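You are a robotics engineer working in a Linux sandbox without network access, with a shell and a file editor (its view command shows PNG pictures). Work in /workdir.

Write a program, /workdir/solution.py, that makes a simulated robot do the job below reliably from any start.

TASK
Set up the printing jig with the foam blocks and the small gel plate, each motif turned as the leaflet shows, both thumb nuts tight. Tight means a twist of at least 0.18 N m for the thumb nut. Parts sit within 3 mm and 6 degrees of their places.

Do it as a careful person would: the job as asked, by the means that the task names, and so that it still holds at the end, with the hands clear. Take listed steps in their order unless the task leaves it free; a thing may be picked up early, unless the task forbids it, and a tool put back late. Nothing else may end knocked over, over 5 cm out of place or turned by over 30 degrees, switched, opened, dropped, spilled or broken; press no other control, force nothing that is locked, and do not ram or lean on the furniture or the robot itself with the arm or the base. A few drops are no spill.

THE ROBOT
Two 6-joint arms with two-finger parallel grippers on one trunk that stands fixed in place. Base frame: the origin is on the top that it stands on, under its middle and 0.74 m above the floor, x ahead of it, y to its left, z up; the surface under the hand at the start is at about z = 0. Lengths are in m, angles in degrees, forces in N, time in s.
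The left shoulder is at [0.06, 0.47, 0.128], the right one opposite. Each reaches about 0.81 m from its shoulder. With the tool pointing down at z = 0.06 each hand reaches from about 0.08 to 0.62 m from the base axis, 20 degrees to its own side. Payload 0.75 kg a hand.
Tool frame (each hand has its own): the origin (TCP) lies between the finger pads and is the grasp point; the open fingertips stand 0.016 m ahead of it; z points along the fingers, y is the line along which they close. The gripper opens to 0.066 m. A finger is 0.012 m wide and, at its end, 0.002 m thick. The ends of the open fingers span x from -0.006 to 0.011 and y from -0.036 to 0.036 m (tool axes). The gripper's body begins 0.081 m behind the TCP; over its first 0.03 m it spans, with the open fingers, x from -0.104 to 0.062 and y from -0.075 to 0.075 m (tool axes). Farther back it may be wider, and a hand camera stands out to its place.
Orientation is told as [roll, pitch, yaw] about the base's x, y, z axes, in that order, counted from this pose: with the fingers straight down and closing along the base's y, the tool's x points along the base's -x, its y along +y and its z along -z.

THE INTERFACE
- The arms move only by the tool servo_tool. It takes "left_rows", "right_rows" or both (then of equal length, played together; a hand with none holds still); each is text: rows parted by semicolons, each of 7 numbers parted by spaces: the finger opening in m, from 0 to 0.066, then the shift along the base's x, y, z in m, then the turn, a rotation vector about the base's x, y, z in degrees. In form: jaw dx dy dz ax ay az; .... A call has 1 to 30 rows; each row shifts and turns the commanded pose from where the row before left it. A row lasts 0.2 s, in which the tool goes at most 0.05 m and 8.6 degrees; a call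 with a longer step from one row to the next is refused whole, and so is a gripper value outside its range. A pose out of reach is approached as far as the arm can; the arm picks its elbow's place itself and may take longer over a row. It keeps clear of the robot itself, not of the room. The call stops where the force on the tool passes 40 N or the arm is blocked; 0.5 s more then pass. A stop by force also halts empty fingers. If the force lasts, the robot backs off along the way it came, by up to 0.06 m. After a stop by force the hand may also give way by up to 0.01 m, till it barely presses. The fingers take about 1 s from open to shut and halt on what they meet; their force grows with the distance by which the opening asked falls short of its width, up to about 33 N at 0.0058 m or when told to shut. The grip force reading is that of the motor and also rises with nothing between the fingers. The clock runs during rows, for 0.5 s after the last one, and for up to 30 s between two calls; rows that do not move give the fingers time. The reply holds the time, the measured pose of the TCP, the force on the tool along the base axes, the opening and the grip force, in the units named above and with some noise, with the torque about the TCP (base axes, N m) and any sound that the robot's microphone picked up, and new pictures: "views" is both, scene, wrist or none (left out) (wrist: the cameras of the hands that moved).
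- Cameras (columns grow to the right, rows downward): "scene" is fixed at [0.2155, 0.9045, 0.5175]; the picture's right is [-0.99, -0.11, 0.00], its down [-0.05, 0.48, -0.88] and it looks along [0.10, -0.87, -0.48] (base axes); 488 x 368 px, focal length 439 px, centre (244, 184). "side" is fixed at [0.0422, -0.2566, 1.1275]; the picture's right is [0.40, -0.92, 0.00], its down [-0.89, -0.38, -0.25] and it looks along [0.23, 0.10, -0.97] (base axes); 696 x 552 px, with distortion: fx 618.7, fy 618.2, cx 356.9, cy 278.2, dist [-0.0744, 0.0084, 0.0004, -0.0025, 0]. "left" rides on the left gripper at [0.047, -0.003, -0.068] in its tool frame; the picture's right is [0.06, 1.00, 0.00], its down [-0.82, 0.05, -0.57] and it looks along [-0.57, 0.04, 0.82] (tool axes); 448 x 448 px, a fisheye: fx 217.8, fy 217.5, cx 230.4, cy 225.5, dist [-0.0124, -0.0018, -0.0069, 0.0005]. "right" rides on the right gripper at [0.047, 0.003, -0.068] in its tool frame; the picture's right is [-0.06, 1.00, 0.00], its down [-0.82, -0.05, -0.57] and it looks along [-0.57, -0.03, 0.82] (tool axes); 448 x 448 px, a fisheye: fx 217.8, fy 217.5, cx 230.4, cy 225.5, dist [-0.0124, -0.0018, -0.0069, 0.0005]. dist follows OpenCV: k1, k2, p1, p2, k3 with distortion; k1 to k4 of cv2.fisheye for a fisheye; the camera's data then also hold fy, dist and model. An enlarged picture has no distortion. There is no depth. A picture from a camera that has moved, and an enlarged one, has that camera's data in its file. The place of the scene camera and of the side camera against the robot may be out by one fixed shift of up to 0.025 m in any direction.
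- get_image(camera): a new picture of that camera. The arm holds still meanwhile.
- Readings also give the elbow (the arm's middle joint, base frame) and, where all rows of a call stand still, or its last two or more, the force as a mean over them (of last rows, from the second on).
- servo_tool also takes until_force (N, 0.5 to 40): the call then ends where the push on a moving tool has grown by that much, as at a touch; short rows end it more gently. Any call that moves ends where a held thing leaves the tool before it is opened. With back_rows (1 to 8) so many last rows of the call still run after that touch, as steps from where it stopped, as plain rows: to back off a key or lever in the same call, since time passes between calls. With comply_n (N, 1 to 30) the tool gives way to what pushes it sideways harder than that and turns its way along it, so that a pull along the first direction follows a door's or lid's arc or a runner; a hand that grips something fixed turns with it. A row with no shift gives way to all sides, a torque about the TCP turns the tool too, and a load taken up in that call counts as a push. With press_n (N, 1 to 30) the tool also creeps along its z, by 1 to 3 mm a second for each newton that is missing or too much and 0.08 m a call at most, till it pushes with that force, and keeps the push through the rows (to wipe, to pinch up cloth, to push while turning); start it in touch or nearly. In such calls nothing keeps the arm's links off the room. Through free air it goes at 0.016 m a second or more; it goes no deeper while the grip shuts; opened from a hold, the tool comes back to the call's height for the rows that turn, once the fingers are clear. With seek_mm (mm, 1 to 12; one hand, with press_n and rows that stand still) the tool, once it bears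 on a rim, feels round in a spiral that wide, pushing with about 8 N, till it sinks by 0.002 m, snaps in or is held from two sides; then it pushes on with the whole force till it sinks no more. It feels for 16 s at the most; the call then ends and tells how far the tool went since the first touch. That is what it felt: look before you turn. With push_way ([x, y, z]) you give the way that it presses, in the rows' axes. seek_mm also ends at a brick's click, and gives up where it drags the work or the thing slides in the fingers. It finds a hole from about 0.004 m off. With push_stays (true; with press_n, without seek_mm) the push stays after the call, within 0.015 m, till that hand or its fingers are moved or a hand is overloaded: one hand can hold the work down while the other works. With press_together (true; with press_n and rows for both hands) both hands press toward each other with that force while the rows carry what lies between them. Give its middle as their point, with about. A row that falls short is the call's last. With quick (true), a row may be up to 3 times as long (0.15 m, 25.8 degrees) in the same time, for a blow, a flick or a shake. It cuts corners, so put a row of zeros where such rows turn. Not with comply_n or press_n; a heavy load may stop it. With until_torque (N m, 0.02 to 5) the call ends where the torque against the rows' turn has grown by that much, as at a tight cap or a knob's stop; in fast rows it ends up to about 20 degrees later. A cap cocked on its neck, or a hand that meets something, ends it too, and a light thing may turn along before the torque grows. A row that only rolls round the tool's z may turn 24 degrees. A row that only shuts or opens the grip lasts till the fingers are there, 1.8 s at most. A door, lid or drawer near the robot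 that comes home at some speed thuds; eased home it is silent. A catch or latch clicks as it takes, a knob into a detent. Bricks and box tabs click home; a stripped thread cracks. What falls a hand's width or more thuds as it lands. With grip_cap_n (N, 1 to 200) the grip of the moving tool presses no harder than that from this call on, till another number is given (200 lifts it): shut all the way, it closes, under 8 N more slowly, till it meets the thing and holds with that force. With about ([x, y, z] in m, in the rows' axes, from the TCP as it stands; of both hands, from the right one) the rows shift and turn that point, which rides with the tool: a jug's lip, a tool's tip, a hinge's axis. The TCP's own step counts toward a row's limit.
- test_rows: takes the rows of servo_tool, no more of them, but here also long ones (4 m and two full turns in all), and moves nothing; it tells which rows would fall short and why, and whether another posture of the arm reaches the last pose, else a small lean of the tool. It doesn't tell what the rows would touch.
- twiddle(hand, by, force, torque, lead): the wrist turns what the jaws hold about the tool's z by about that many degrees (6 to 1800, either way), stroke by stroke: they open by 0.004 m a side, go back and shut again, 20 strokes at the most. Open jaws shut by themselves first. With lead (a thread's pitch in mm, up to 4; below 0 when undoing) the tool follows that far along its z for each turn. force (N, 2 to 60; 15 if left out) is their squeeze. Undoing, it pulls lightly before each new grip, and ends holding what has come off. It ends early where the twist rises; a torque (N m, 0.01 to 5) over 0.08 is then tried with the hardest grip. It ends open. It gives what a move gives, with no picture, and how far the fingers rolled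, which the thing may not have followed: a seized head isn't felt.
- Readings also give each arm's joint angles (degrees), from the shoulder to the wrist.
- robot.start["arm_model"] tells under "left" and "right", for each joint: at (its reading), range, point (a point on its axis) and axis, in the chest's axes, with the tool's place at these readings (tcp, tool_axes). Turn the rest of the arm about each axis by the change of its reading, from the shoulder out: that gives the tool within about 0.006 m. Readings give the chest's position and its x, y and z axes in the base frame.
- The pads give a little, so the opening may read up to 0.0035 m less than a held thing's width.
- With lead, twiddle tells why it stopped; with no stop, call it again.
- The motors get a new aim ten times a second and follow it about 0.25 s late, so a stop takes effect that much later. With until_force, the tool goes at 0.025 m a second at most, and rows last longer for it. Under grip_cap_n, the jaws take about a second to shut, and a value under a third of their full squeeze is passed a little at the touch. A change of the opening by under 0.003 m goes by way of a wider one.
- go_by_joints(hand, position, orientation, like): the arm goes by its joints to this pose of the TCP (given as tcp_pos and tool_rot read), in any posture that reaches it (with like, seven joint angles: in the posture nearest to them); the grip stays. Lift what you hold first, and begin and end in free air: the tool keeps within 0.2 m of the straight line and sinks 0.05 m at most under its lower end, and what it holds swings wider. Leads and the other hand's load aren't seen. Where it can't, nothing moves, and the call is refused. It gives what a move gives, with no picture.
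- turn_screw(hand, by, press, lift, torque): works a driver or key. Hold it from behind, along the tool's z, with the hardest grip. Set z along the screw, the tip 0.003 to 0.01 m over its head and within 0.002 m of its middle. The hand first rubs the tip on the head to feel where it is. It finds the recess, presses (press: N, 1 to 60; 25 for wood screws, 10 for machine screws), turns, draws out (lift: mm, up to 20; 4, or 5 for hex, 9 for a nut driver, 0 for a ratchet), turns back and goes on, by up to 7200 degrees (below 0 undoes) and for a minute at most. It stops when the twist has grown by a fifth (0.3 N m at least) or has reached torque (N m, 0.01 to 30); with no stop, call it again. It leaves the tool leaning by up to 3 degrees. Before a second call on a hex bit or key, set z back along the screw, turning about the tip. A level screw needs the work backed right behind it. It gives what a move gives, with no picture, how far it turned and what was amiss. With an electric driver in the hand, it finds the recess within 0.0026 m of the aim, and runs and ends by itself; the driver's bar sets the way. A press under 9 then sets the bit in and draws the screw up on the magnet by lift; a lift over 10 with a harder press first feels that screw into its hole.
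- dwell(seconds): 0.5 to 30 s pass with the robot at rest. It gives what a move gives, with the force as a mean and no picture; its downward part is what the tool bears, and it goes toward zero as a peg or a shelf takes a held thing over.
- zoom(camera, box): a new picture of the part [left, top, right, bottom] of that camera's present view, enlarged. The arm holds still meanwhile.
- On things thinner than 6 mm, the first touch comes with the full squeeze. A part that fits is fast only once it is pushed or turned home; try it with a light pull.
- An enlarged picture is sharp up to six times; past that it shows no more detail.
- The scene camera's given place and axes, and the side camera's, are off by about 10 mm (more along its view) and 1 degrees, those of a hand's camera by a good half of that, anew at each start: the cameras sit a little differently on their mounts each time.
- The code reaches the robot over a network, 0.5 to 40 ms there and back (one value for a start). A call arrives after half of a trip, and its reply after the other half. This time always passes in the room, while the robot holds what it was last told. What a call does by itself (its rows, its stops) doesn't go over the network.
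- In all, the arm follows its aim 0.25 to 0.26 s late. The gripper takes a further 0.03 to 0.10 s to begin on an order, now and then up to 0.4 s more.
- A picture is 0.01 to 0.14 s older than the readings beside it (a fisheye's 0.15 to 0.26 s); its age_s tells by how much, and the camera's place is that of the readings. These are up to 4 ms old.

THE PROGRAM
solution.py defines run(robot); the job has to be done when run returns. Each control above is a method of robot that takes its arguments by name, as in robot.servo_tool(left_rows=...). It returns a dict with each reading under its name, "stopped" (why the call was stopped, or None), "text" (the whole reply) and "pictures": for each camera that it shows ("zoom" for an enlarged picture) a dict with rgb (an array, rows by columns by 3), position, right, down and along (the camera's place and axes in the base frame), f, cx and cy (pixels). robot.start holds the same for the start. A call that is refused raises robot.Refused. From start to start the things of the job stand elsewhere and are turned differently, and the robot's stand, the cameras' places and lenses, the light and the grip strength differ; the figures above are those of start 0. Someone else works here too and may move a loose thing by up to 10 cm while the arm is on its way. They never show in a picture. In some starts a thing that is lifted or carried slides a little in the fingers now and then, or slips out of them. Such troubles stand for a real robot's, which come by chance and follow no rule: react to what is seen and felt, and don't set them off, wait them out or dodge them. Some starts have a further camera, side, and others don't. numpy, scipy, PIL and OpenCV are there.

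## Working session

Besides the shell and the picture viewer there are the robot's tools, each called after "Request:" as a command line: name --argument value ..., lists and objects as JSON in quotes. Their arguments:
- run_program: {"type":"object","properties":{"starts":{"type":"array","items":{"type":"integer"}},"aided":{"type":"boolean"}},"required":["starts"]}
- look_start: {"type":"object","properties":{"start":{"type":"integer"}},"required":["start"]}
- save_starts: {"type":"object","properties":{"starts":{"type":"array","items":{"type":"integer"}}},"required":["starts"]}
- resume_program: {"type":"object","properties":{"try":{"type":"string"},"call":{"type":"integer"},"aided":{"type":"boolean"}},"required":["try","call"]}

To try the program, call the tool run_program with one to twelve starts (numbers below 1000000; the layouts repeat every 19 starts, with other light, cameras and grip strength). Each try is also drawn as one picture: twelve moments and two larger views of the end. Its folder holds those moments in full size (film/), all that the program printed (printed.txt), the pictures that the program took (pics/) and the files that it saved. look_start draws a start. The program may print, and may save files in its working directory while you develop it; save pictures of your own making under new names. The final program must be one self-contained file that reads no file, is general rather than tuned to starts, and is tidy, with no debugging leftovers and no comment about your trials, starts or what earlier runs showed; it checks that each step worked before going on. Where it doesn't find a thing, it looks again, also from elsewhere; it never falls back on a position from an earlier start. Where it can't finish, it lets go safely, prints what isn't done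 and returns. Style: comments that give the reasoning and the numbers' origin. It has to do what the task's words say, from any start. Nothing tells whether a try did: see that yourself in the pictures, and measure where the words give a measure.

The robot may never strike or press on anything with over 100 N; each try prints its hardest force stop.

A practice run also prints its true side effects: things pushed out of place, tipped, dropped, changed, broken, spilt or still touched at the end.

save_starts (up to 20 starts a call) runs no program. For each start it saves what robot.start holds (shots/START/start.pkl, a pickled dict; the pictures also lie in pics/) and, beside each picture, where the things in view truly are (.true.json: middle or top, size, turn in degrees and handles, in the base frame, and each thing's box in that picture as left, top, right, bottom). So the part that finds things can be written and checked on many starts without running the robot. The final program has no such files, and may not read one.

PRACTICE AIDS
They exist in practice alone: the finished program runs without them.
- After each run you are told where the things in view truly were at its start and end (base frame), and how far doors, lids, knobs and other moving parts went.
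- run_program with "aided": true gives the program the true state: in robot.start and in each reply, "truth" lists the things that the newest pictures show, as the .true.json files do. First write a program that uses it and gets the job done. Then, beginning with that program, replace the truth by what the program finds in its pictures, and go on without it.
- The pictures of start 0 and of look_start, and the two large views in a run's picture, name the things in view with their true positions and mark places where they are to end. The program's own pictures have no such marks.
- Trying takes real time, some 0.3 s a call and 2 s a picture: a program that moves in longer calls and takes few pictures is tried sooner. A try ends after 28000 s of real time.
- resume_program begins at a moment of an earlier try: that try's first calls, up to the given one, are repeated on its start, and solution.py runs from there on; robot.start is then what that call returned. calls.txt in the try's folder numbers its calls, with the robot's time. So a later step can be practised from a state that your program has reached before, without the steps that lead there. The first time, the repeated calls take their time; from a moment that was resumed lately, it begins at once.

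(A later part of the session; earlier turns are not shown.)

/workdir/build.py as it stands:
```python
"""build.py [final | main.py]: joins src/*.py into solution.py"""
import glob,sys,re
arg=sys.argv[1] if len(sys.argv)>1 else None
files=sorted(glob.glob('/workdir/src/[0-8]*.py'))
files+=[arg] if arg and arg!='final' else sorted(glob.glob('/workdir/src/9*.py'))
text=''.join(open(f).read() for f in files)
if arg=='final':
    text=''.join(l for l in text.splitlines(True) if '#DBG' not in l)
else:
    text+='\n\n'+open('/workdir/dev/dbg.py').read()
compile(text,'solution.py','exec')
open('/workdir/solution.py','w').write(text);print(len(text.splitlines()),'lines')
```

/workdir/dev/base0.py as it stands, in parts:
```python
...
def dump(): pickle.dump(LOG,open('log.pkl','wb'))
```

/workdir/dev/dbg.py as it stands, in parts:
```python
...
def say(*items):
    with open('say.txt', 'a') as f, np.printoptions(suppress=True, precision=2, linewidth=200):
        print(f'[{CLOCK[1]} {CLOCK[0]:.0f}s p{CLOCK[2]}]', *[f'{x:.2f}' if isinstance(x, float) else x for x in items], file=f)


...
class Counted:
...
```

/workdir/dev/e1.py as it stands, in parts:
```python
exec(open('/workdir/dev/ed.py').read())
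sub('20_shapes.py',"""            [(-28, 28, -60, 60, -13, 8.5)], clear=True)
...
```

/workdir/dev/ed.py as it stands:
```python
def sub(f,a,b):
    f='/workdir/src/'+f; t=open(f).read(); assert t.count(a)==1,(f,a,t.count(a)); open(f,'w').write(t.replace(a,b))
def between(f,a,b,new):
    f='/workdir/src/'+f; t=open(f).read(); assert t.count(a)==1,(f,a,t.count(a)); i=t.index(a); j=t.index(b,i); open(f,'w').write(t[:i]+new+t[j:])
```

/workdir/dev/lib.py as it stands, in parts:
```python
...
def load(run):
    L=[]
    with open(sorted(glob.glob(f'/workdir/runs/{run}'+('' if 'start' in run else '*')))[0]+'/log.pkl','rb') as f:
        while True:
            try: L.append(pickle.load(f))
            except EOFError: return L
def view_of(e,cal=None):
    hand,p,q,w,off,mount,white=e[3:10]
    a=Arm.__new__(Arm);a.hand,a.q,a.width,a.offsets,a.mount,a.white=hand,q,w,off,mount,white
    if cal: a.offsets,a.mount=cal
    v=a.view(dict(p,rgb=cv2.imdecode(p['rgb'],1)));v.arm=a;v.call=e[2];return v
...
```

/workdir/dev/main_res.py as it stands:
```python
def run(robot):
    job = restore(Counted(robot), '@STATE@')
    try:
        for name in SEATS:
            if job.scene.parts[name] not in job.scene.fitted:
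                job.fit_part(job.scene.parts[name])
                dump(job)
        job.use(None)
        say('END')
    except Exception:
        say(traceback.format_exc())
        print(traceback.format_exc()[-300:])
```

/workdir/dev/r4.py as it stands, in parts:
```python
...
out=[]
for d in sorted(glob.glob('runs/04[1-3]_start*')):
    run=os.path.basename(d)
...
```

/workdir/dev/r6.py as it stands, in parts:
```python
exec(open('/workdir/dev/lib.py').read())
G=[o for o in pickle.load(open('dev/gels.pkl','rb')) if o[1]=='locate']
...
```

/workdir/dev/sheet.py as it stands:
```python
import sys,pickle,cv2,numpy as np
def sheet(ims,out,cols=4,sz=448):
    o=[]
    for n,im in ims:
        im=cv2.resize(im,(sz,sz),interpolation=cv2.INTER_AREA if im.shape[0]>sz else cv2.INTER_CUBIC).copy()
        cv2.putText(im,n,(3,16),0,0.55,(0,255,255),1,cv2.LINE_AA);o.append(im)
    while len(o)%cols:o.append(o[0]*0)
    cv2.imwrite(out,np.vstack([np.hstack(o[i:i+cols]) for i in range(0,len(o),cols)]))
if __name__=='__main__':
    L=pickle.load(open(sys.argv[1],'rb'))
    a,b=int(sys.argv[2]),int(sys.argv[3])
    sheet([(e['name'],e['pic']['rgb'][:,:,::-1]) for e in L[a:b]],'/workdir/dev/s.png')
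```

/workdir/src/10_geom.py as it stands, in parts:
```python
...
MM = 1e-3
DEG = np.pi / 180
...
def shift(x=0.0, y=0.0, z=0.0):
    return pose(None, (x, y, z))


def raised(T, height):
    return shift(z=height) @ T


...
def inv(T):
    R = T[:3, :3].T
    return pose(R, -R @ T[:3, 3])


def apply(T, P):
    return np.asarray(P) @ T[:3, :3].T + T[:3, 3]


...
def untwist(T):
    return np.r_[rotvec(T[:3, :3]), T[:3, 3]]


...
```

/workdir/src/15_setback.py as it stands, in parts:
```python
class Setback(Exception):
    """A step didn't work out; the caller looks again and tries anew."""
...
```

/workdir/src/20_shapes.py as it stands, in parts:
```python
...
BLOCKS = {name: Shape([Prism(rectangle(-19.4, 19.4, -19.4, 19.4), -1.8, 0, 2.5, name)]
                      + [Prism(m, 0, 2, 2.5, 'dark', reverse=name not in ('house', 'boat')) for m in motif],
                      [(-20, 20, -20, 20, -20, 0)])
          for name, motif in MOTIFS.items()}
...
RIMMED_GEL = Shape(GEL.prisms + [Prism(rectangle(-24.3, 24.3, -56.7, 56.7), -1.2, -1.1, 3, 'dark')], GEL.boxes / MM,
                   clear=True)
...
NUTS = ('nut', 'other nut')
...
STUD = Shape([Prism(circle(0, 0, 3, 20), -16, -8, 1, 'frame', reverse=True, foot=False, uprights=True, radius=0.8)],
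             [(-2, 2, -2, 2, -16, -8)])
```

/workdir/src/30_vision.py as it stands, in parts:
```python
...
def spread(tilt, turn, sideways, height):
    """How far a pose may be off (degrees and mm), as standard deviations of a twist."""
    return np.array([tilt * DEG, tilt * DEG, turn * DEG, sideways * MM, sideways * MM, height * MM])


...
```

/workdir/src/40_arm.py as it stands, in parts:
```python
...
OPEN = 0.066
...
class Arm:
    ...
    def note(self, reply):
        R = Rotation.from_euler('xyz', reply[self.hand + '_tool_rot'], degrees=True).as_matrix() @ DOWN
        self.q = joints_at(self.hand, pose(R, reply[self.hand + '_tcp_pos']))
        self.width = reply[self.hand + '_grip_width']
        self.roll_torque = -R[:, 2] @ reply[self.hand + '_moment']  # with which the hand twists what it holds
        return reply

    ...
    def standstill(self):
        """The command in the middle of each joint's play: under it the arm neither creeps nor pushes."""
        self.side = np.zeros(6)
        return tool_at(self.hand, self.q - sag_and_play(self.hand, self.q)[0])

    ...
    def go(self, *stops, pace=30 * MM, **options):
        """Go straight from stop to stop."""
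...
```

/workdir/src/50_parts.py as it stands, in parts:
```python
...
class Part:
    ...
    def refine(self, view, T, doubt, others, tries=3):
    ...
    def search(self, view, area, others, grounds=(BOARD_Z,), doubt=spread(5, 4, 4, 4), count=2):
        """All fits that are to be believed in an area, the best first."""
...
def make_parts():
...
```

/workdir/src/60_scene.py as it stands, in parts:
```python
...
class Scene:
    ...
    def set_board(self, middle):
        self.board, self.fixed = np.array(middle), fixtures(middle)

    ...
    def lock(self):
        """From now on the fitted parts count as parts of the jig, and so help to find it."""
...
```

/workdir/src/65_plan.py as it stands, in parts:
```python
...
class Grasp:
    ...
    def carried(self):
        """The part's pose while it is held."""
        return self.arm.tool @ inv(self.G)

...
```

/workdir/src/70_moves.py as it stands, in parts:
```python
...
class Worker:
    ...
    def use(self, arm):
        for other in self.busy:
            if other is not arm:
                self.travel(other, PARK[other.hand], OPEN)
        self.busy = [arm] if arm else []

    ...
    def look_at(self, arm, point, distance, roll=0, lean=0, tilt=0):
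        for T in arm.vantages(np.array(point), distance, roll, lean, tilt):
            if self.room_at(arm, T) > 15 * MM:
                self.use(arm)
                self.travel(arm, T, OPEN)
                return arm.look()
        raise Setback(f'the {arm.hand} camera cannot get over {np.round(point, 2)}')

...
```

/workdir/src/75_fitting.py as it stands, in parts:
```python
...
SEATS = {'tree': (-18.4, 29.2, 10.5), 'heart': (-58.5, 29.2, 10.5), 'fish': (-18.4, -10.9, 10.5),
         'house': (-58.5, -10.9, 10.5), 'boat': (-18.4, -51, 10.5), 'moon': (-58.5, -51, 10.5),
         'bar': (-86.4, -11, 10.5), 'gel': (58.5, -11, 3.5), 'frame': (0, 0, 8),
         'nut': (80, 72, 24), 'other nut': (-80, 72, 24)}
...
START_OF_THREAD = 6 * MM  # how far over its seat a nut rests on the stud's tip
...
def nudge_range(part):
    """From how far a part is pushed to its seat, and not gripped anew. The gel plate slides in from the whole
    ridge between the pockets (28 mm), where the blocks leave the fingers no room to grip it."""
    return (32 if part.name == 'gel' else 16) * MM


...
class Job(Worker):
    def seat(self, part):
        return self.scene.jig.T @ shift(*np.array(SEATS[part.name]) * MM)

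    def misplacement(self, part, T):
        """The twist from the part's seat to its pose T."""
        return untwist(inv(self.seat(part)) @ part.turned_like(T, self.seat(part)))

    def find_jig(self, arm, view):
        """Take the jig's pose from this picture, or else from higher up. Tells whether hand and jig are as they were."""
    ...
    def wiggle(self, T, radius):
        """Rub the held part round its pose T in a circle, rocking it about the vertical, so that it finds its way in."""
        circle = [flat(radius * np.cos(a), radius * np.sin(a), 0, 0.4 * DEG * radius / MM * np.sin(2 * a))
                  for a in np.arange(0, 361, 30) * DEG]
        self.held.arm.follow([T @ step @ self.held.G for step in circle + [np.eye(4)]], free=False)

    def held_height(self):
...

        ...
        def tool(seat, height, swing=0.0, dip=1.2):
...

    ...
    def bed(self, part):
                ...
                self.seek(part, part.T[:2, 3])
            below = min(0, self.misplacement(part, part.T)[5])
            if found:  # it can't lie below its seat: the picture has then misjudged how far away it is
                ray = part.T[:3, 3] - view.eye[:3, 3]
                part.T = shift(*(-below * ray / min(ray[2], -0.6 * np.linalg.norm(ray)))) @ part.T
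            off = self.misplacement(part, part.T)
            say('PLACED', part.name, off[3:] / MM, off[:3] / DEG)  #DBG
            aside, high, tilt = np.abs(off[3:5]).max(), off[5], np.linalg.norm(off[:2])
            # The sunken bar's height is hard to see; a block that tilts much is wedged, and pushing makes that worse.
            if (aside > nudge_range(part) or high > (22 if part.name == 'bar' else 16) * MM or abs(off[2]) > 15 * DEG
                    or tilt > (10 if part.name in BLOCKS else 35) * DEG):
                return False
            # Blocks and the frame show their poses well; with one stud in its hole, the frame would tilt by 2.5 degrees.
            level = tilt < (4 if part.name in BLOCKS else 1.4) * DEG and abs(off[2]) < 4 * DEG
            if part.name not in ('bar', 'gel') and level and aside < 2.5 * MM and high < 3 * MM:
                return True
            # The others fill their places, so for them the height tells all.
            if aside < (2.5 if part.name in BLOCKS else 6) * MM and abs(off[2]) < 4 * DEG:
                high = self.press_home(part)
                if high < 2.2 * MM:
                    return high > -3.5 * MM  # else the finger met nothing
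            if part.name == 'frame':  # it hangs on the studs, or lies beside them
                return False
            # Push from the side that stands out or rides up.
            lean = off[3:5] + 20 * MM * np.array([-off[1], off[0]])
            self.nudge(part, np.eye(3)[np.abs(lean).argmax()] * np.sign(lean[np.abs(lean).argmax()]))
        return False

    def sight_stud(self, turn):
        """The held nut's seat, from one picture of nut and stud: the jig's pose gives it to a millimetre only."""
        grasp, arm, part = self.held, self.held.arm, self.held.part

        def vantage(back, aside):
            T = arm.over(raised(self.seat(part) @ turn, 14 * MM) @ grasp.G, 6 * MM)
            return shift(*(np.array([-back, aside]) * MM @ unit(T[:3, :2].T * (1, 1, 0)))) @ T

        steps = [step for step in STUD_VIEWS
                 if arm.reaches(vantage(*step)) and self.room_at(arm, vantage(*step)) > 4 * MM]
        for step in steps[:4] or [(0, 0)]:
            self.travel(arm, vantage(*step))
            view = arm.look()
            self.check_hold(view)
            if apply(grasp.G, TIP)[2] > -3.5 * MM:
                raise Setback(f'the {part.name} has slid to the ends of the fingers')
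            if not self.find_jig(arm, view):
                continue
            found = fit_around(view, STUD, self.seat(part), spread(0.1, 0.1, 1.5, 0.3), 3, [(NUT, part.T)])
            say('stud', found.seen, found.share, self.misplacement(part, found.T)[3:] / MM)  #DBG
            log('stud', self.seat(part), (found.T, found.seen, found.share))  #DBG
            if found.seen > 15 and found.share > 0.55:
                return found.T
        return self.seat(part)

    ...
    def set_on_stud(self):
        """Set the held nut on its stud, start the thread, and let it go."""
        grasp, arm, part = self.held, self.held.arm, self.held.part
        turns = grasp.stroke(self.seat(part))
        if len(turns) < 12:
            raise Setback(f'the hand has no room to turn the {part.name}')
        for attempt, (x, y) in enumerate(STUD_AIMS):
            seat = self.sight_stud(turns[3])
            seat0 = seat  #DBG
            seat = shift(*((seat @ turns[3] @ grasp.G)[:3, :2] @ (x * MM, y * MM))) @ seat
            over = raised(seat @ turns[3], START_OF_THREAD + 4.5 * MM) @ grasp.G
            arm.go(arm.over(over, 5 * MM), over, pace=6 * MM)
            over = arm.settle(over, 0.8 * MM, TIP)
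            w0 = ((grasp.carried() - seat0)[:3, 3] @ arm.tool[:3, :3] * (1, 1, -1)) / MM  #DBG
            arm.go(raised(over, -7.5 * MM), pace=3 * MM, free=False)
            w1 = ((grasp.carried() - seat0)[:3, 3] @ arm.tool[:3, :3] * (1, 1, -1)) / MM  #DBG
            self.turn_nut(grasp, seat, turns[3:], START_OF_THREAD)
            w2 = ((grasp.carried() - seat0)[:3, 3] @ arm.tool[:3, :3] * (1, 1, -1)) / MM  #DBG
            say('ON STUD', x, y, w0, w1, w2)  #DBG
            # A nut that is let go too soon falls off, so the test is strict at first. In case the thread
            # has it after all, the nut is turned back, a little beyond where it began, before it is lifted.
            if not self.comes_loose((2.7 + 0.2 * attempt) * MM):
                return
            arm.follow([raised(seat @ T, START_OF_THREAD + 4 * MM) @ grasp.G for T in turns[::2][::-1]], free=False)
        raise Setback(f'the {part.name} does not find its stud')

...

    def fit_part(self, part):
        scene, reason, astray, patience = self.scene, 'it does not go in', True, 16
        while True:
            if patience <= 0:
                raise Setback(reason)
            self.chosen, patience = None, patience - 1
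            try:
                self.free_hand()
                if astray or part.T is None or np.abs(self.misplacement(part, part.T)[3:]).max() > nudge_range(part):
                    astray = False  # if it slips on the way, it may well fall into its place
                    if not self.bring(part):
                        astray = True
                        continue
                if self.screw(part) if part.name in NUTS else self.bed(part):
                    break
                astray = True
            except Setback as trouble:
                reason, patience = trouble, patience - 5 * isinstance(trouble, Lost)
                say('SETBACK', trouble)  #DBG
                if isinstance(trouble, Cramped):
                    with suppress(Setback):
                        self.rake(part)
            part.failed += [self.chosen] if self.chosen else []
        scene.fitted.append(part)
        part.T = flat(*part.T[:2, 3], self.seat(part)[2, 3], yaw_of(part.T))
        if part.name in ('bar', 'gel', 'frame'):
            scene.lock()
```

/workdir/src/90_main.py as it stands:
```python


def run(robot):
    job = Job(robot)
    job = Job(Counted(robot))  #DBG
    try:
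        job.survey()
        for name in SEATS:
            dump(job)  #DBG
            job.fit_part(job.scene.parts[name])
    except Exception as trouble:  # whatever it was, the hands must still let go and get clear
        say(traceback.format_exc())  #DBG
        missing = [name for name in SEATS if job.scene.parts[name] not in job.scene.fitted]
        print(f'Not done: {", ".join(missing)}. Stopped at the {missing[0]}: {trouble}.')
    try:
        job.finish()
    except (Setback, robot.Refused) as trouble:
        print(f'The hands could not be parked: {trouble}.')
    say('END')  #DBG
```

```bash
cd /workdir && cat > dev/r10.py <<'E'
exec(open('/workdir/dev/lib.py').read())
order=list(SEATS)[:7]; P=make_parts(); R=[]
for d in sorted(glob.glob('runs/04[1-3]_start*')):
    run=os.path.basename(d)
    try: L=load(run)
    except Exception as e: continue
    last=None;cur=None
    for e in L:
        if e[0]=='picture': last=e;cur=None
        if e[0]=='locate' and e[3] in order and e[5]: cur=e
        if e[0]=='locate' and e[3]=='jig' and e[5] and cur:
            J=e[5][0]; k=order.index(cur[3]); v=view_of(last)
            for b in order[:min(k+1,6)]:
                S=J@shift(*np.array(SEATS[b])*MM)
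                f=P[b].refine(v,S,spread(1,2,2.5,0.5),[]); o=untwist(inv(S)@f.T)
                R.append((run,last[2],cur[3],b,f.seen/P[b].whole,f.share,np.abs(o[3:5]).max()/MM,abs(o[2])/DEG))
pickle.dump(R,open('dev/r10.pkl','wb'))
A=np.array([r[4:] for r in R])
for lo,hi in ((0,.3),(.3,.5),(.5,.8),(.8,2)):
    B=A[(A[:,0]>=lo)&(A[:,0]<hi)]; print(lo,len(B),'share',np.percentile(B[:,1],[0,1,5,50]),'aside',np.percentile(B[:,2],[50,95,99,100]),'turn',np.percentile(B[:,3],[50,99,100]))
for r in R:
    if r[4]>.5 and (r[5]<.55 or r[6]>2.6): print(r[:4],np.array(r[4:]))
E
time python3 dev/r10.py
```

```text
0 86 share [0.   0.   0.   0.83] aside [0.63 1.37 1.5  1.5 ] turn [0.11 1.32 1.37]
0.3 95 share [0.7  0.71 0.71 0.82] aside [0.58 1.3  1.5  3.38] turn [0.28 1.53 1.97]
0.5 107 share [0.65 0.67 0.72 0.8 ] aside [0.77 1.38 3.07 3.4 ] turn [0.17 0.87 1.22]
0.8 667 share [0.6  0.68 0.73 0.82] aside [0.7  1.44 3.45 5.44] turn [0.12 1.29 2.52]
('041_start87', 97, 'fish', 'fish') [1.   0.85 5.02 0.23]
('041_start90', 126, 'boat', 'tree') [0.67 0.86 3.4  0.01]
('041_start90', 126, 'boat', 'fish') [1.   0.82 3.44 0.17]
('041_start90', 126, 'boat', 'house') [1.   0.74 4.3  2.42]
('041_start90', 126, 'boat', 'boat') [1.   0.77 2.66 0.09]
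('042_start100', 130, 'boat', 'boat') [1.   0.74 3.01 0.4 ]
('042_start95', 83, 'heart', 'heart') [1.   0.85 4.46 0.64]
('042_start96', 108, 'house', 'house') [1.   0.68 2.77 0.71]
('042_start97', 82, 'heart', 'heart') [1.   0.86 5.44 0.73]
('042_start98', 113, 'house', 'house') [1.   0.82 3.57 0.4 ]
('042_start99', 129, 'house', 'house') [1.   0.78 3.47 0.19]
('043_start113', 145, 'moon', 'tree') [0.58 0.84 3.05 0.06]
('043_start113', 145, 'moon', 'heart') [0.54 0.87 3.07 0.1 ]
('043_start113', 145, 'moon', 'fish') [1.   0.85 3.27 0.04]
('043_start113', 145, 'moon', 'house') [1.   0.79 3.25 0.02]
('043_start113', 145, 'moon', 'moon') [1.   0.76 2.67 1.32]
('043_start114', 83, 'heart', 'heart') [1.   0.83 5.22 0.35]
real	0m28.082s
user	0m27.798s
sys	0m0.300s
```

```bash
cd /workdir && cat > dev/r11.py <<'E'
import glob,re,numpy as np,collections
np.set_printoptions(suppress=True,precision=2,linewidth=190)
R=[]
for f in sorted(glob.glob('runs/0[34]*_start*/say.txt')):
    if f[5:8] not in ('033','034','041','042','043'): continue
    L=open(f).read().splitlines(); st=[]
    for i,l in enumerate(L):
        if '] stud' in l or 'hold' in l: st=[]
        m=re.search(r'settle \[(.*?)\]',l)
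        if m: st.append(np.array(m[1].split(),float))
        m=re.search(r'ON STUD (\S+) (\S+) \[(.*?)\] \[(.*?)\] \[(.*?)\]',l)
        if m:
            pull=float(re.search(r'pull (\S+)',L[i+1])[1]) if 'pull' in L[i+1] else np.nan
            w=[np.array(m[k].split(),float) for k in (3,4,5)]
            R.append((len(st),np.hypot(*(w[0][:2]-(float(m[1]),float(m[2])))),np.hypot(*(w[1][:2]-(float(m[1]),float(m[2])))),w[0][2],w[1][2],w[2][2],pull))
A=np.array(R)
for n in range(4):
    B=A[A[:,0]==n]; print(n,len(B),'ok',np.mean(B[:,6]<2.9).round(2),'mean',B[:,1:6].mean(0),'sd',B[:,1:6].std(0),'max',B[:,1:6].max(0))
for lo,hi in ((0,.5),(.5,1),(1,1.5),(1.5,2),(2,9)):
    B=A[(A[:,2]>=lo)&(A[:,2]<hi)]; print('miss at touch',lo,len(B),np.mean(B[:,6]<2.9).round(2))
for lo,hi in ((0,4),(4,5),(5,6),(6,7),(7,8),(8,19)):
    B=A[(A[:,4]>=lo)&(A[:,4]<hi)]; print('height at touch',lo,len(B),np.mean(B[:,6]<2.9).round(2))
E
python3 dev/r11.py; grep -n -B12 -A3 STOPPED runs/031_start56/say.txt | head -40 | cut -c1-150
```

```text
0 19 ok 0.84 mean [ 0.67  0.91 10.51  5.45  4.07] sd [0.55 0.37 0.38 1.54 1.59] max [ 2.65  1.78 11.18  8.14  7.25]
1 21 ok 0.76 mean [ 0.76  1.09 10.52  5.73  4.41] sd [0.45 0.59 0.34 0.98 1.26] max [ 1.6   2.72 11.06  7.89  7.36]
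2 19 ok 0.58 mean [ 0.54  1.2  10.34  5.57  4.64] sd [0.32 0.57 0.38 1.68 2.03] max [ 1.08  2.59 11.12  8.64  8.55]
3 94 ok 0.81 mean [ 1.16  1.22 10.76  5.68  4.44] sd [0.81 0.63 1.58 1.47 1.6 ] max [ 3.99  4.04 15.71  9.36  9.39]
miss at touch 0 18 0.83
miss at touch 0.5 54 0.8
miss at touch 1 44 0.77
miss at touch 1.5 24 0.67
miss at touch 2 13 0.85
height at touch 0 17 0.94
height at touch 4 36 0.89
height at touch 5 42 0.9
height at touch 6 27 0.74
height at touch 7 23 0.43
height at touch 8 8 0.38
175-[416 793s p65] grip [-0.25  0.36 -0.05] width 24.20
176-[418 796s p66] hold other nut 31 0.74 [-0.    1.48  0.  ] [-0.14 -0.61  0.04] tip in part [ 1.36  0.61 -7.91] w 24.20
177-[418 796s p66] stud 2 0.46 [ 0.15  0.   -0.  ]
178-[420 798s p67] hold other nut 31 0.76 [-0.09  0.9   0.01] [ 0.31 -0.13 -0.23] tip in part [ 1.18  0.75 -7.67] w 24.20
179-[420 798s p67] stud 2 0.44 [ 0.12  0.03 -0.  ]
180-[422 800s p68] hold other nut 33 0.73 [-0.02  0.74  0.  ] [-0.33  0.06  0.42] tip in part [ 1.61  0.7  -8.06] w 24.20
181-[422 800s p68]   doubt jig 483 0.70
182-[422 800s p68] stud 12 0.66 [-0.07 -0.52 -0.  ]
183-[423 802s p68]   settle [ 0.32 -0.27  2.75]
184-[424 802s p68]   settle [-0.45  0.97 -1.29]
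185-[425 803s p68]   settle [ 0.43 -0.13 -1.17]
186-[429 808s p68] HEARD heard: thud, thud, thud, thud
187:[429 808s p68] STOPPED stopped in row 3 (left hand): the force on the tool passed its limit at 40 N (the readings are from after the stop); the co
188-[429 808s p68] SETBACK stopped in row 3 (left hand): the force on the tool passed its limit at 40 N (the readings are from after the stop); the co
189-[432 812s p69] hold other nut 30 0.45 [0.  0.4 0. ] [ 2.05 -0.45  0.67] tip in part [-0.38  1.15 -8.73] w 23.50
190-[435 817s p69] plan other nut ('left', 270, -5, 8) 54.36 True
```

```bash
cd /workdir && cat > dev/r12.py <<'E'
import glob,re,numpy as np,collections
np.set_printoptions(suppress=True,precision=1,linewidth=190)
S=[]
for f in sorted(glob.glob('runs/0[34]*_start*/say.txt')):
    if f[5:8] not in ('033','034','041','042','043'): continue
    L=open(f).read().splitlines(); st=[]
    for i,l in enumerate(L):
        if '] stud' in l or 'hold' in l: st=[]
        m=re.search(r'settle \[(.*?)\]',l)
        if m: st.append(np.array(m[1].split(),float))
        m=re.search(r'ON STUD (\S+) (\S+) \[(.*?)\] \[(.*?)\] \[(.*?)\]',l)
        if m:
            w=[np.array(m[k].split(),float) for k in (3,4,5)]
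            if len(st)==3: S.append([np.linalg.norm(s[:2]) for s in st]+[np.hypot(*(w[0][:2]-(float(m[1]),float(m[2]))))]+[s[2] for s in st]+[w[0][2]-10.5])
            if abs(w[0][2]-10.5)>2.2: print(f[5:-8],l[:5],*st,'|',*w)
S=np.array(S);print(S.mean(0),S.std(0))
E
python3 dev/r12.py
```

```text
033_start63 [452  [-0.1 -0.1  1.4] [ 1.2 -0.8  5.8] [-0.6  0.8 -6.6] | [-3.6 -1.7 14.4] [-1.1 -1.4  6.1] [-2.7  1.2  5.8]
033_start64 [454  [0.9 1.4 0.8] [0.8 1.3 0.1] [-0.   1.2 -2.7] | [ 1.5 -0.6 15.7] [-0.   1.4  2.5] [-1.1  1.   2.2]
033_start70 [229  [ 0.2 -0.4 -0.8] [ 0.2 -0.4 -0.9] [-0.1 -0.3 -1. ] | [ 0.1 -0.2 12.8] [-0.3 -0.6  6.4] [-3.  -0.8  4. ]
034_start67 [487  [-1.6  0.4 -0.1] [-0.8 -1.1 -0.7] [ 1.  -0.3  1.9] | [-2.2  0.8  3.1] [-2.3  0.8  3.3] [ 0.2 -1.8  3.5]
041_start90 [256  [ 0.8 -1.9 -3. ] [2.5 1.  5.2] [-0.8 -0.8  0.4] | [-1.7  1.6  7.5] [-1.6  1.   4.5] [-1.   1.8  4.8]
041_start91 [259  [-1.3  1.  -0.3] [-1.1 -0.5 -1.2] [ 0.2 -0.3 -0.9] | [-0.7  0.3 12.7] [-0.4  0.3  4.9] [-0.8 -0.7  3.2]
042_start94 [702  [0.5 0.1 3.2] [ 0.2  0.8 -2.5] [-0.1  0.1 -1.4] | [-2.9 -0.3 12.9] [-1.8 -0.2  6.5] [-3.7 -0.   6.6]
043_start106 [286  [-1.9  1.  -0.5] [-1.  -0.6 -3.5] [-0.9  0.  -1.5] | [ 0.5 -1.1 14.4] [-0.5  0.1  4.6] [-3.5  0.2  1.9]
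[ 1.4  1.1  1.   1.2 -0.5 -0.6  0.   0.3] [0.7 0.6 0.6 0.8 1.7 1.7 1.8 1.6]
```

```bash
cd /workdir && cat > dev/e2.py <<'E'
exec(open('/workdir/dev/ed.py').read())
F='75_fitting.py'
sub(F,"""            # The sunken bar's height is hard to see; a block that tilts much is wedged, and pushing makes that worse.
            if (aside > nudge_range(part) or high > (22 if part.name == 'bar' else 16) * MM or abs(off[2]) > 15 * DEG
                    or tilt > (10 if part.name in BLOCKS else 35) * DEG):
                return False
""","""            rise = np.array([-off[1], off[0]])  # its slope, toward the side that is up
            # A block that rides on the pocket's rim (at 13 degrees) has also moved that way, and can be pushed back.
            # One that tilts as much in its place is wedged, and pushing makes that worse.
            wedged = part.name in BLOCKS and tilt > (19 if off[3:5] @ rise > 2 * MM * tilt else 10) * DEG
            too_high = high > (22 if part.name == 'bar' else 16) * MM  # the sunken bar's height is hard to see
            if wedged or too_high or aside > nudge_range(part) or abs(off[2]) > 15 * DEG or tilt > 35 * DEG:
                return False
""")
sub(F,"lean = off[3:5] + 20 * MM * np.array([-off[1], off[0]])","lean = off[3:5] + 20 * MM * rise")
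sub(F,"""    def sight_stud(self, turn):
""","""    def unseated(self):
        \"\"\"The fitted blocks that no longer sit in their places, as a later part or a finger can dislodge one.\"\"\"
        arm, blocks = self.busy[0], []
        view = self.look_at(arm, apply(self.scene.jig.T, np.array([-40, -11, 0]) * MM), 0.08)  # the big pocket
        self.find_jig(arm, view)
        for part in self.scene.fitted:
            if part.name in BLOCKS:
                # The fit is held level and down, so a block that isn't shows as a poor or a shifted one.
                found = part.refine(view, self.seat(part), spread(1, 2, 2.5, 0.5), ())
                off = self.misplacement(part, found.T)
                say('  sits', part.name, found.seen / part.whole, found.share, off[3:] / MM, off[2] / DEG)  #DBG
                if found.share < 0.55 or np.abs(off[3:5]).max() > 2.8 * MM or abs(off[2]) > 5 * DEG:
                    blocks.append(part)
        return blocks

    def sight_stud(self, turn):
""")
sub(F,"""            arm.go(raised(over, -7.5 * MM), pace=3 * MM, free=False)
            w1 = ((grasp.carried() - seat0)[:3, 3] @ arm.tool[:3, :3] * (1, 1, -1)) / MM  #DBG
""","""            arm.go(raised(over, -7.5 * MM), pace=3 * MM, free=False)
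            # Off the middle, the nut rests 2 mm higher on the stud's tip. It is not turned before it has sunk.
            sunk = START_OF_THREAD + (0.7 + 0.4 * attempt) * MM
            say('  touch', self.held_height() / MM)  #DBG
            if self.held_height() > sunk:
                self.wiggle(raised(over, -7.5 * MM) @ inv(grasp.G), 1.5 * MM)
                say('  rubbed', self.held_height() / MM)  #DBG
            if self.held_height() > sunk:
                continue
            w1 = ((grasp.carried() - seat0)[:3, 3] @ arm.tool[:3, :3] * (1, 1, -1)) / MM  #DBG
""")
sub(F,"""    def fit_part(self, part):
        scene, reason, astray, patience = self.scene, 'it does not go in', True, 16
""","""    def fit_part(self, part):
        scene, reason, astray, patience = self.scene, 'it does not go in', False, 16
""")
sub(F,"""        if part.name in ('bar', 'gel', 'frame'):
            scene.lock()
""","""
    def missing(self):
        return [name for name in SEATS if self.scene.parts[name] not in self.scene.fitted]

    def assemble(self):
        scene = self.scene
        for _ in range(3 * len(SEATS)):  # blocks may have to be put right again
            name = self.missing()[0]
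            dump(self)  #DBG
            self.fit_part(scene.parts[name])
            if name in (*BLOCKS, 'bar') and len(scene.fitted) > 1:
                with suppress(Setback):  # the next look makes up for this one
                    for part in self.unseated():
                        say('UNSEATED', part.name)  #DBG
                        scene.fitted.remove(part)
            if not self.missing():
                return
            if self.missing()[0] not in (*BLOCKS, 'bar', NUTS[1]):
                scene.lock()
        raise Setback('the blocks do not stay in their places')
""")
F='90_main.py'
sub(F,"""        for name in SEATS:
            dump(job)  #DBG
            job.fit_part(job.scene.parts[name])
""","""        job.assemble()
""")
sub(F,"""        missing = [name for name in SEATS if job.scene.parts[name] not in job.scene.fitted]
        print(f'Not done: {", ".join(missing)}. Stopped at the {missing[0]}: {trouble}.')
""","""        print(f'Not done: {", ".join(job.missing())}. Stopped at the {job.missing()[0]}: {trouble}.')
""")
E
python3 dev/e2.py; cat dev/dbg.py dev/main_res.py; python3 - <<'E'
import glob,os
P=sorted(int(os.path.basename(f)[:3]) for f in glob.glob('/workdir/runs/047_start126/pics/*.png') if not os.path.basename(f).startswith('000'))
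C=[l.split()[0] for l in open('/workdir/runs/047_start126/calls.txt') if 'get_image' in l]
print(len(P),len(C),[(p,c) for p,c in zip(P,C) if 110<p<200])
E
```

```text
import pickle, traceback
LOG = []


def log(kind, *items):
    def pack(x):
        if isinstance(x, dict) and 'rgb' in x:
            return dict(x, rgb=cv2.imencode('.png', x['rgb'])[1])
        return x.copy() if isinstance(x, np.ndarray) else x
    with open('log.pkl', 'ab') as f:
        pickle.dump((kind, CLOCK[0], CLOCK[1]) + tuple(pack(x) for x in items), f)


def say(*items):
    with open('say.txt', 'a') as f, np.printoptions(suppress=True, precision=2, linewidth=200):
        print(f'[{CLOCK[1]} {CLOCK[0]:.0f}s p{CLOCK[2]}]', *[f'{x:.2f}' if isinstance(x, float) else x for x in items], file=f)


CLOCK = [0, 0, 0]


class Counted:
    def __init__(self, robot):
        self.robot, self.start, self.Refused = robot, robot.start, robot.Refused

    def __getattr__(self, name):
        def call(**kw):
            r = getattr(self.robot, name)(**kw)
            CLOCK[0], CLOCK[1], CLOCK[2] = r.get('clock', CLOCK[0]), CLOCK[1] + 1, CLOCK[2] + (name in ('get_image', 'zoom'))
            if r.get('truth'):
                log('truth', r['truth'])
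            return r
        return call


def state_of(job):
    keep = ('offsets', 'mount', 'white', 'told_mount', 'command', 'side', 'unsure', 'jaw', 'q', 'width')
    return dict(clock=list(CLOCK), arms=[{k: getattr(a, k) for k in keep} for a in job.arms], board=job.scene.board,
                parts={n: p.T for n, p in job.scene.parts.items()}, fitted=[p.name for p in job.scene.fitted],
                busy=[a.hand for a in job.busy])


def restore(robot, path):
    S = pickle.load(open(path, 'rb'))
    job = Job.__new__(Job)
    job.robot, job.scene, job.held, job.arms, job.source, job.chosen = robot, Scene(), None, [], None, None
    for hand, d in zip(('left', 'right'), S['arms']):
        a = Arm.__new__(Arm)
        a.robot, a.hand, a.roll_torques = robot, hand, [0.09] * 3
        a.__dict__.update(d)
        job.arms.append(a)
    job.busy = [a for a in job.arms if a.hand in S['busy']]
    job.scene.set_board(S['board'])
    for n, T in S['parts'].items():
        job.scene.parts[n].T = T
    job.scene.fitted = [job.scene.parts[n] for n in S['fitted']]
    if 'bar' in S['fitted']:
        all_fitted = job.scene.fitted
        job.scene.fitted = [p for p in all_fitted if p.name not in NUTS]
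        for p in job.scene.fitted:
            p.T = np.eye(4)
        job.scene.lock()
        job.scene.fitted = all_fitted
    CLOCK[:] = S['clock']
    return job


def dump(job):
    pickle.dump(state_of(job), open(f'state_{len(job.scene.fitted)}_{CLOCK[1]}.pkl', 'wb'))


def run(robot):
    job = restore(Counted(robot), '@STATE@')
    try:
        for name in SEATS:
            if job.scene.parts[name] not in job.scene.fitted:
                job.fit_part(job.scene.parts[name])
                dump(job)
        job.use(None)
        say('END')
    except Exception:
        say(traceback.format_exc())
        print(traceback.format_exc()[-300:])
146 146 [(113, '92'), (116, '94'), (123, '100'), (134, '110'), (140, '115'), (146, '120'), (154, '128'), (157, '130'), (162, '135'), (170, '142'), (173, '145'), (179, '150'), (185, '156'), (188, '158'), (196, '166'), (199, '168')]
```

```bash
cd /workdir && cat > dev/e3.py <<'E'
exec(open('/workdir/dev/ed.py').read())
F='75_fitting.py'
s=open('/workdir/src/'+F).read()
s=s[:s.index("    def assemble(self):")]+'''    def assemble(self):
        scene, refitted = self.scene, []
        while self.missing():
            name = self.missing()[0]
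            if name in ('gel', 'frame', 'nut'):  # once the bar is in, nothing shifts any more
                scene.lock()
            dump(self)  #DBG
            self.fit_part(scene.parts[name])
            if name in (*BLOCKS, 'bar') and len(scene.fitted) > 1:
                with suppress(Setback):  # the next look makes up for this one
                    for part in self.unseated():
                        say('UNSEATED', part.name)  #DBG
                        if refitted.count(part) < 3:  # after that, the closer checks of fit_part are believed
                            refitted.append(part)
                            scene.fitted.remove(part)
'''
open('/workdir/src/'+F,'w').write(s)
sub(F,"""                if found.share < 0.55 or np.abs(off[3:5]).max() > 2.8 * MM or abs(off[2]) > 5 * DEG:
                    blocks.append(part)
""","""                sits = found.share > 0.55 and np.abs(off[3:5]).max() < 2.8 * MM and abs(off[2]) < 5 * DEG
                if found.seen > 0.3 * part.whole and not sits:
                    blocks.append(part)
""")
E
python3 dev/e3.py
cat > dev/main_126.py <<'E'


def run(robot):
    class First:
        start = pickle.load(open('/workdir/shots/126/start.pkl', 'rb'))
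    job = Job(First)
    A, b, P = pickle.load(open('/workdir/dev/c126.pkl', 'rb'))
    job.robot = Counted(robot)
    for a, x in zip(job.arms, A):
        a.offsets, a.mount, a.white = x
        a.robot = job.robot
        a.note(robot.start)
        a.command, a.jaw = a.standstill(), min(a.width, OPEN)
    sc = job.scene
    sc.set_board(b)
    for n, T in P.items():
        sc.parts[n].T = T
    names = list(SEATS)[:@K@]
    for n in names:
        sc.parts[n].T = job.seat(sc.parts[n])
    sc.fitted = [sc.parts[n] for n in names[:-1]]
    job.busy = [job.arms[0]]
    for n in list(SEATS)[@END@:]:
        del SEATS[n]
    try:
        job.assemble()
        job.use(None)
        say('END')
    except Exception:
        print(traceback.format_exc()[-600:])
E
sed 's/@K@/4/;s/@END@/8/' dev/main_126.py > dev/main_x.py; python3 build.py dev/main_x.py
```

```text
2214 lines
```

Request:
resume_program --try "047_start126" --call 109

```text
start 126: the program ran to its end; ended at 417 s after 96 calls; force stops 0; side effects: none; picture: runs/058_start126/film.png
truly, at the start (base frame, m): printing jig middle [0.249, 0.011, 0.025], turned 7.0 degrees; pink heart block middle [0.341, 0.226, 0.017], turned 85.0 degrees; green tree block middle [0.225, 0.37, 0.017], turned 75.0 degrees; yellow house block middle [0.192, 0.287, 0.017], turned -166.0 degrees; blue fish block middle [0.159, 0.222, 0.017], turned 127.0 degrees; purple moon block middle [0.389, 0.482, 0.014], turned 6.0 degrees; orange boat block middle [0.295, 0.478, 0.015], turned 57.0 degrees; black lock bar middle [0.357, 0.15, 0.016], turned -88.0 degrees; small gel plate middle [0.38, 0.335, 0.017], turned -78.0 degrees; red paper frame middle [0.179, -0.252, 0.019], turned -141.0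 degrees; thumb nut middle [0.474, -0.412, 0.014], turned -39.0 degrees; thumb nut middle [0.454, -0.273, 0.014], turned 109.0 degrees; white work board middle [0.423, 0.002, 0.007], turned -90.0 degrees; leaflet middle [0.572, 0.002, 0.139], turned -90.0 degrees
truly, at the end (base frame, m): printing jig middle [0.249, 0.011, 0.025], turned 7.0 degrees; pink heart block middle [0.188, 0.033, 0.029], turned 7.0 degrees; green tree block middle [0.227, 0.038, 0.029], turned 7.0 degrees; yellow house block middle [0.192, -0.008, 0.029], turned 7.0 degrees; blue fish block middle [0.232, -0.002, 0.029], turned 7.0 degrees; purple moon block middle [0.198, -0.047, 0.029], turned 7.0 degrees; orange boat block middle [0.237, -0.042, 0.029], turned 7.0 degrees; black lock bar middle [0.164, -0.012, 0.028], turned 7.0 degrees; small gel plate middle [0.308, 0.007, 0.029], turned 8.0 degrees; red paper frame middle [0.179, -0.252, 0.019], turned -141.0 degrees; thumb nut middle [0.474, -0.412, 0.014], turned -39.0 degrees; thumb nut middle [0.454, -0.273, 0.014], turned 109.0 degrees; folded teal t-shirt middle [0.242, 0.736, 0.03], turned -89.0 degrees; pink t-shirt middle [0.459, 0.752, 0.033]
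```

```bash
cd /workdir; grep -v -E 'settle|  at |hold|seen|grip' runs/058_start126/say.txt | cut -c1-120
```

```text
[1 0s p1] PLACED house [-0.18 -0.16 -0.  ] [-0.35  0.29  0.22]
[3 254s p2]   sits tree 1.00 0.76 [0.18 0.24 0.1 ] 0.65
[3 254s p2]   sits heart 1.00 0.58 [0.86 7.41 0.26] -0.72
[3 254s p2]   sits fish 1.00 0.82 [0.   0.64 0.19] -0.00
[3 254s p2]   sits house 1.00 0.70 [0.66 0.31 0.12] 0.12
[3 254s p2] UNSEATED heart
[4 254s p3] PLACED heart [0.2  6.2  4.47] [6.86 1.41 1.3 ]
[7 261s p3]   poke [-58.5  49.2  12.4] -> [-57.78  50.5   12.87]
[10 263s p4] PLACED heart [ 0.71 -3.07  1.93] [ 0.93  0.15 -0.07]
[13 269s p4]   poke [-58.5   9.2   7.1] -> [-59.28   5.51  12.59]
[16 272s p5] PLACED heart [0.78 0.45 1.05] [-0.81  1.69  0.16]
[18 273s p6]   sits tree 1.00 0.75 [-0.05  0.18  0.24] 0.37
[18 273s p6]   sits fish 1.00 0.80 [-0.02  0.64  0.19] -0.18
[18 273s p6]   sits house 1.00 0.67 [0.02 1.03 0.17] 0.14
[18 273s p6]   sits heart 1.00 0.83 [0.85 0.55 0.06] 0.11
[18 273s p6] plan boat ('left', 270, 0, 8.5) 2.49 True
[33 300s p9] PLACED boat [ 0.42 -0.67  0.  ] [1.9  0.11 0.14]
[35 302s p10]   sits tree 1.00 0.78 [-0.1   0.18  0.23] 0.17
[35 302s p10]   sits fish 1.00 0.77 [-0.22  0.87  0.35] 0.09
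[35 302s p10]   sits house 1.00 0.68 [0.06 1.05 0.21] 0.11
[35 302s p10]   sits heart 1.00 0.83 [0.79 0.47 0.13] 0.09
[35 302s p10]   sits boat 1.00 0.64 [-0.32  0.62  0.22] -0.11
[35 302s p10] plan moon ('left', 0, 0, 5) 9.25 True
[49 329s p13] PLACED moon [0.17 0.67 2.1 ] [-0.25  0.56  0.07]
[51 333s p14]   sits tree 1.00 0.76 [-0.08  0.13  0.24] 0.27
[51 333s p14]   sits fish 1.00 0.82 [0.14 0.69 0.21] 0.03
[51 333s p14]   sits house 1.00 0.74 [0.94 0.83 0.08] 0.10
[51 333s p14]   sits heart 1.00 0.83 [0.89 0.41 0.15] 0.14
[51 333s p14]   sits boat 1.00 0.70 [ 0.21  0.1  -0.06] 0.14
[51 333s p14]   sits moon 1.00 0.80 [1.01 0.91 0.38] -0.54
[51 333s p14] plan bar ('left', 90, 0, 5.5) 9.75 True
[53 340s p15]   doubt bar 106 0.79
[64 358s p17]   doubt bar 78 0.83
[64 358s p17] PLACED bar [-0.49 -0.31  1.86] [1.92 0.67 0.43]
[66 363s p17]   poke [-86.4 -56.    4.5] -> [-86.53 -57.08  10.79]
[69 369s p17]   poke [-86.4  34.    4.5] -> [-87.72  34.05  10.79]
[72 372s p18]   sits tree 1.00 0.74 [-0.05  0.15  0.18] 0.49
[72 372s p18]   sits fish 1.00 0.81 [0.   0.4  0.33] 0.07
[72 372s p18]   sits house 1.00 0.71 [ 0.34 -0.33  0.2 ] 0.00
[72 372s p18]   sits heart 1.00 0.84 [0.82 0.37 0.25] 0.06
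[72 372s p18]   sits boat 1.00 0.70 [ 0.21  0.17 -0.01] -0.06
[72 372s p18]   sits moon 1.00 0.75 [0.87 0.28 0.4 ] -0.23
[72 372s p18] plan gel ('left', 90, 0, 10.5) 2.77 True
[74 377s p19]   doubt gel 340 0.51
[89 400s p21] PLACED gel [ 0.11 -0.19 -0.  ] [-0.81 -0.11 -0.22]
[91 405s p21]   poke [ 58.5 -56.    6. ] -> [ 56.79 -56.51  12.32]
[94 411s p21]   poke [58.5 34.   6. ] -> [58.82 33.46 11.85]
[96 417s p21] END
```

```bash
cd /workdir && python3 build.py
```

```text
2200 lines
```

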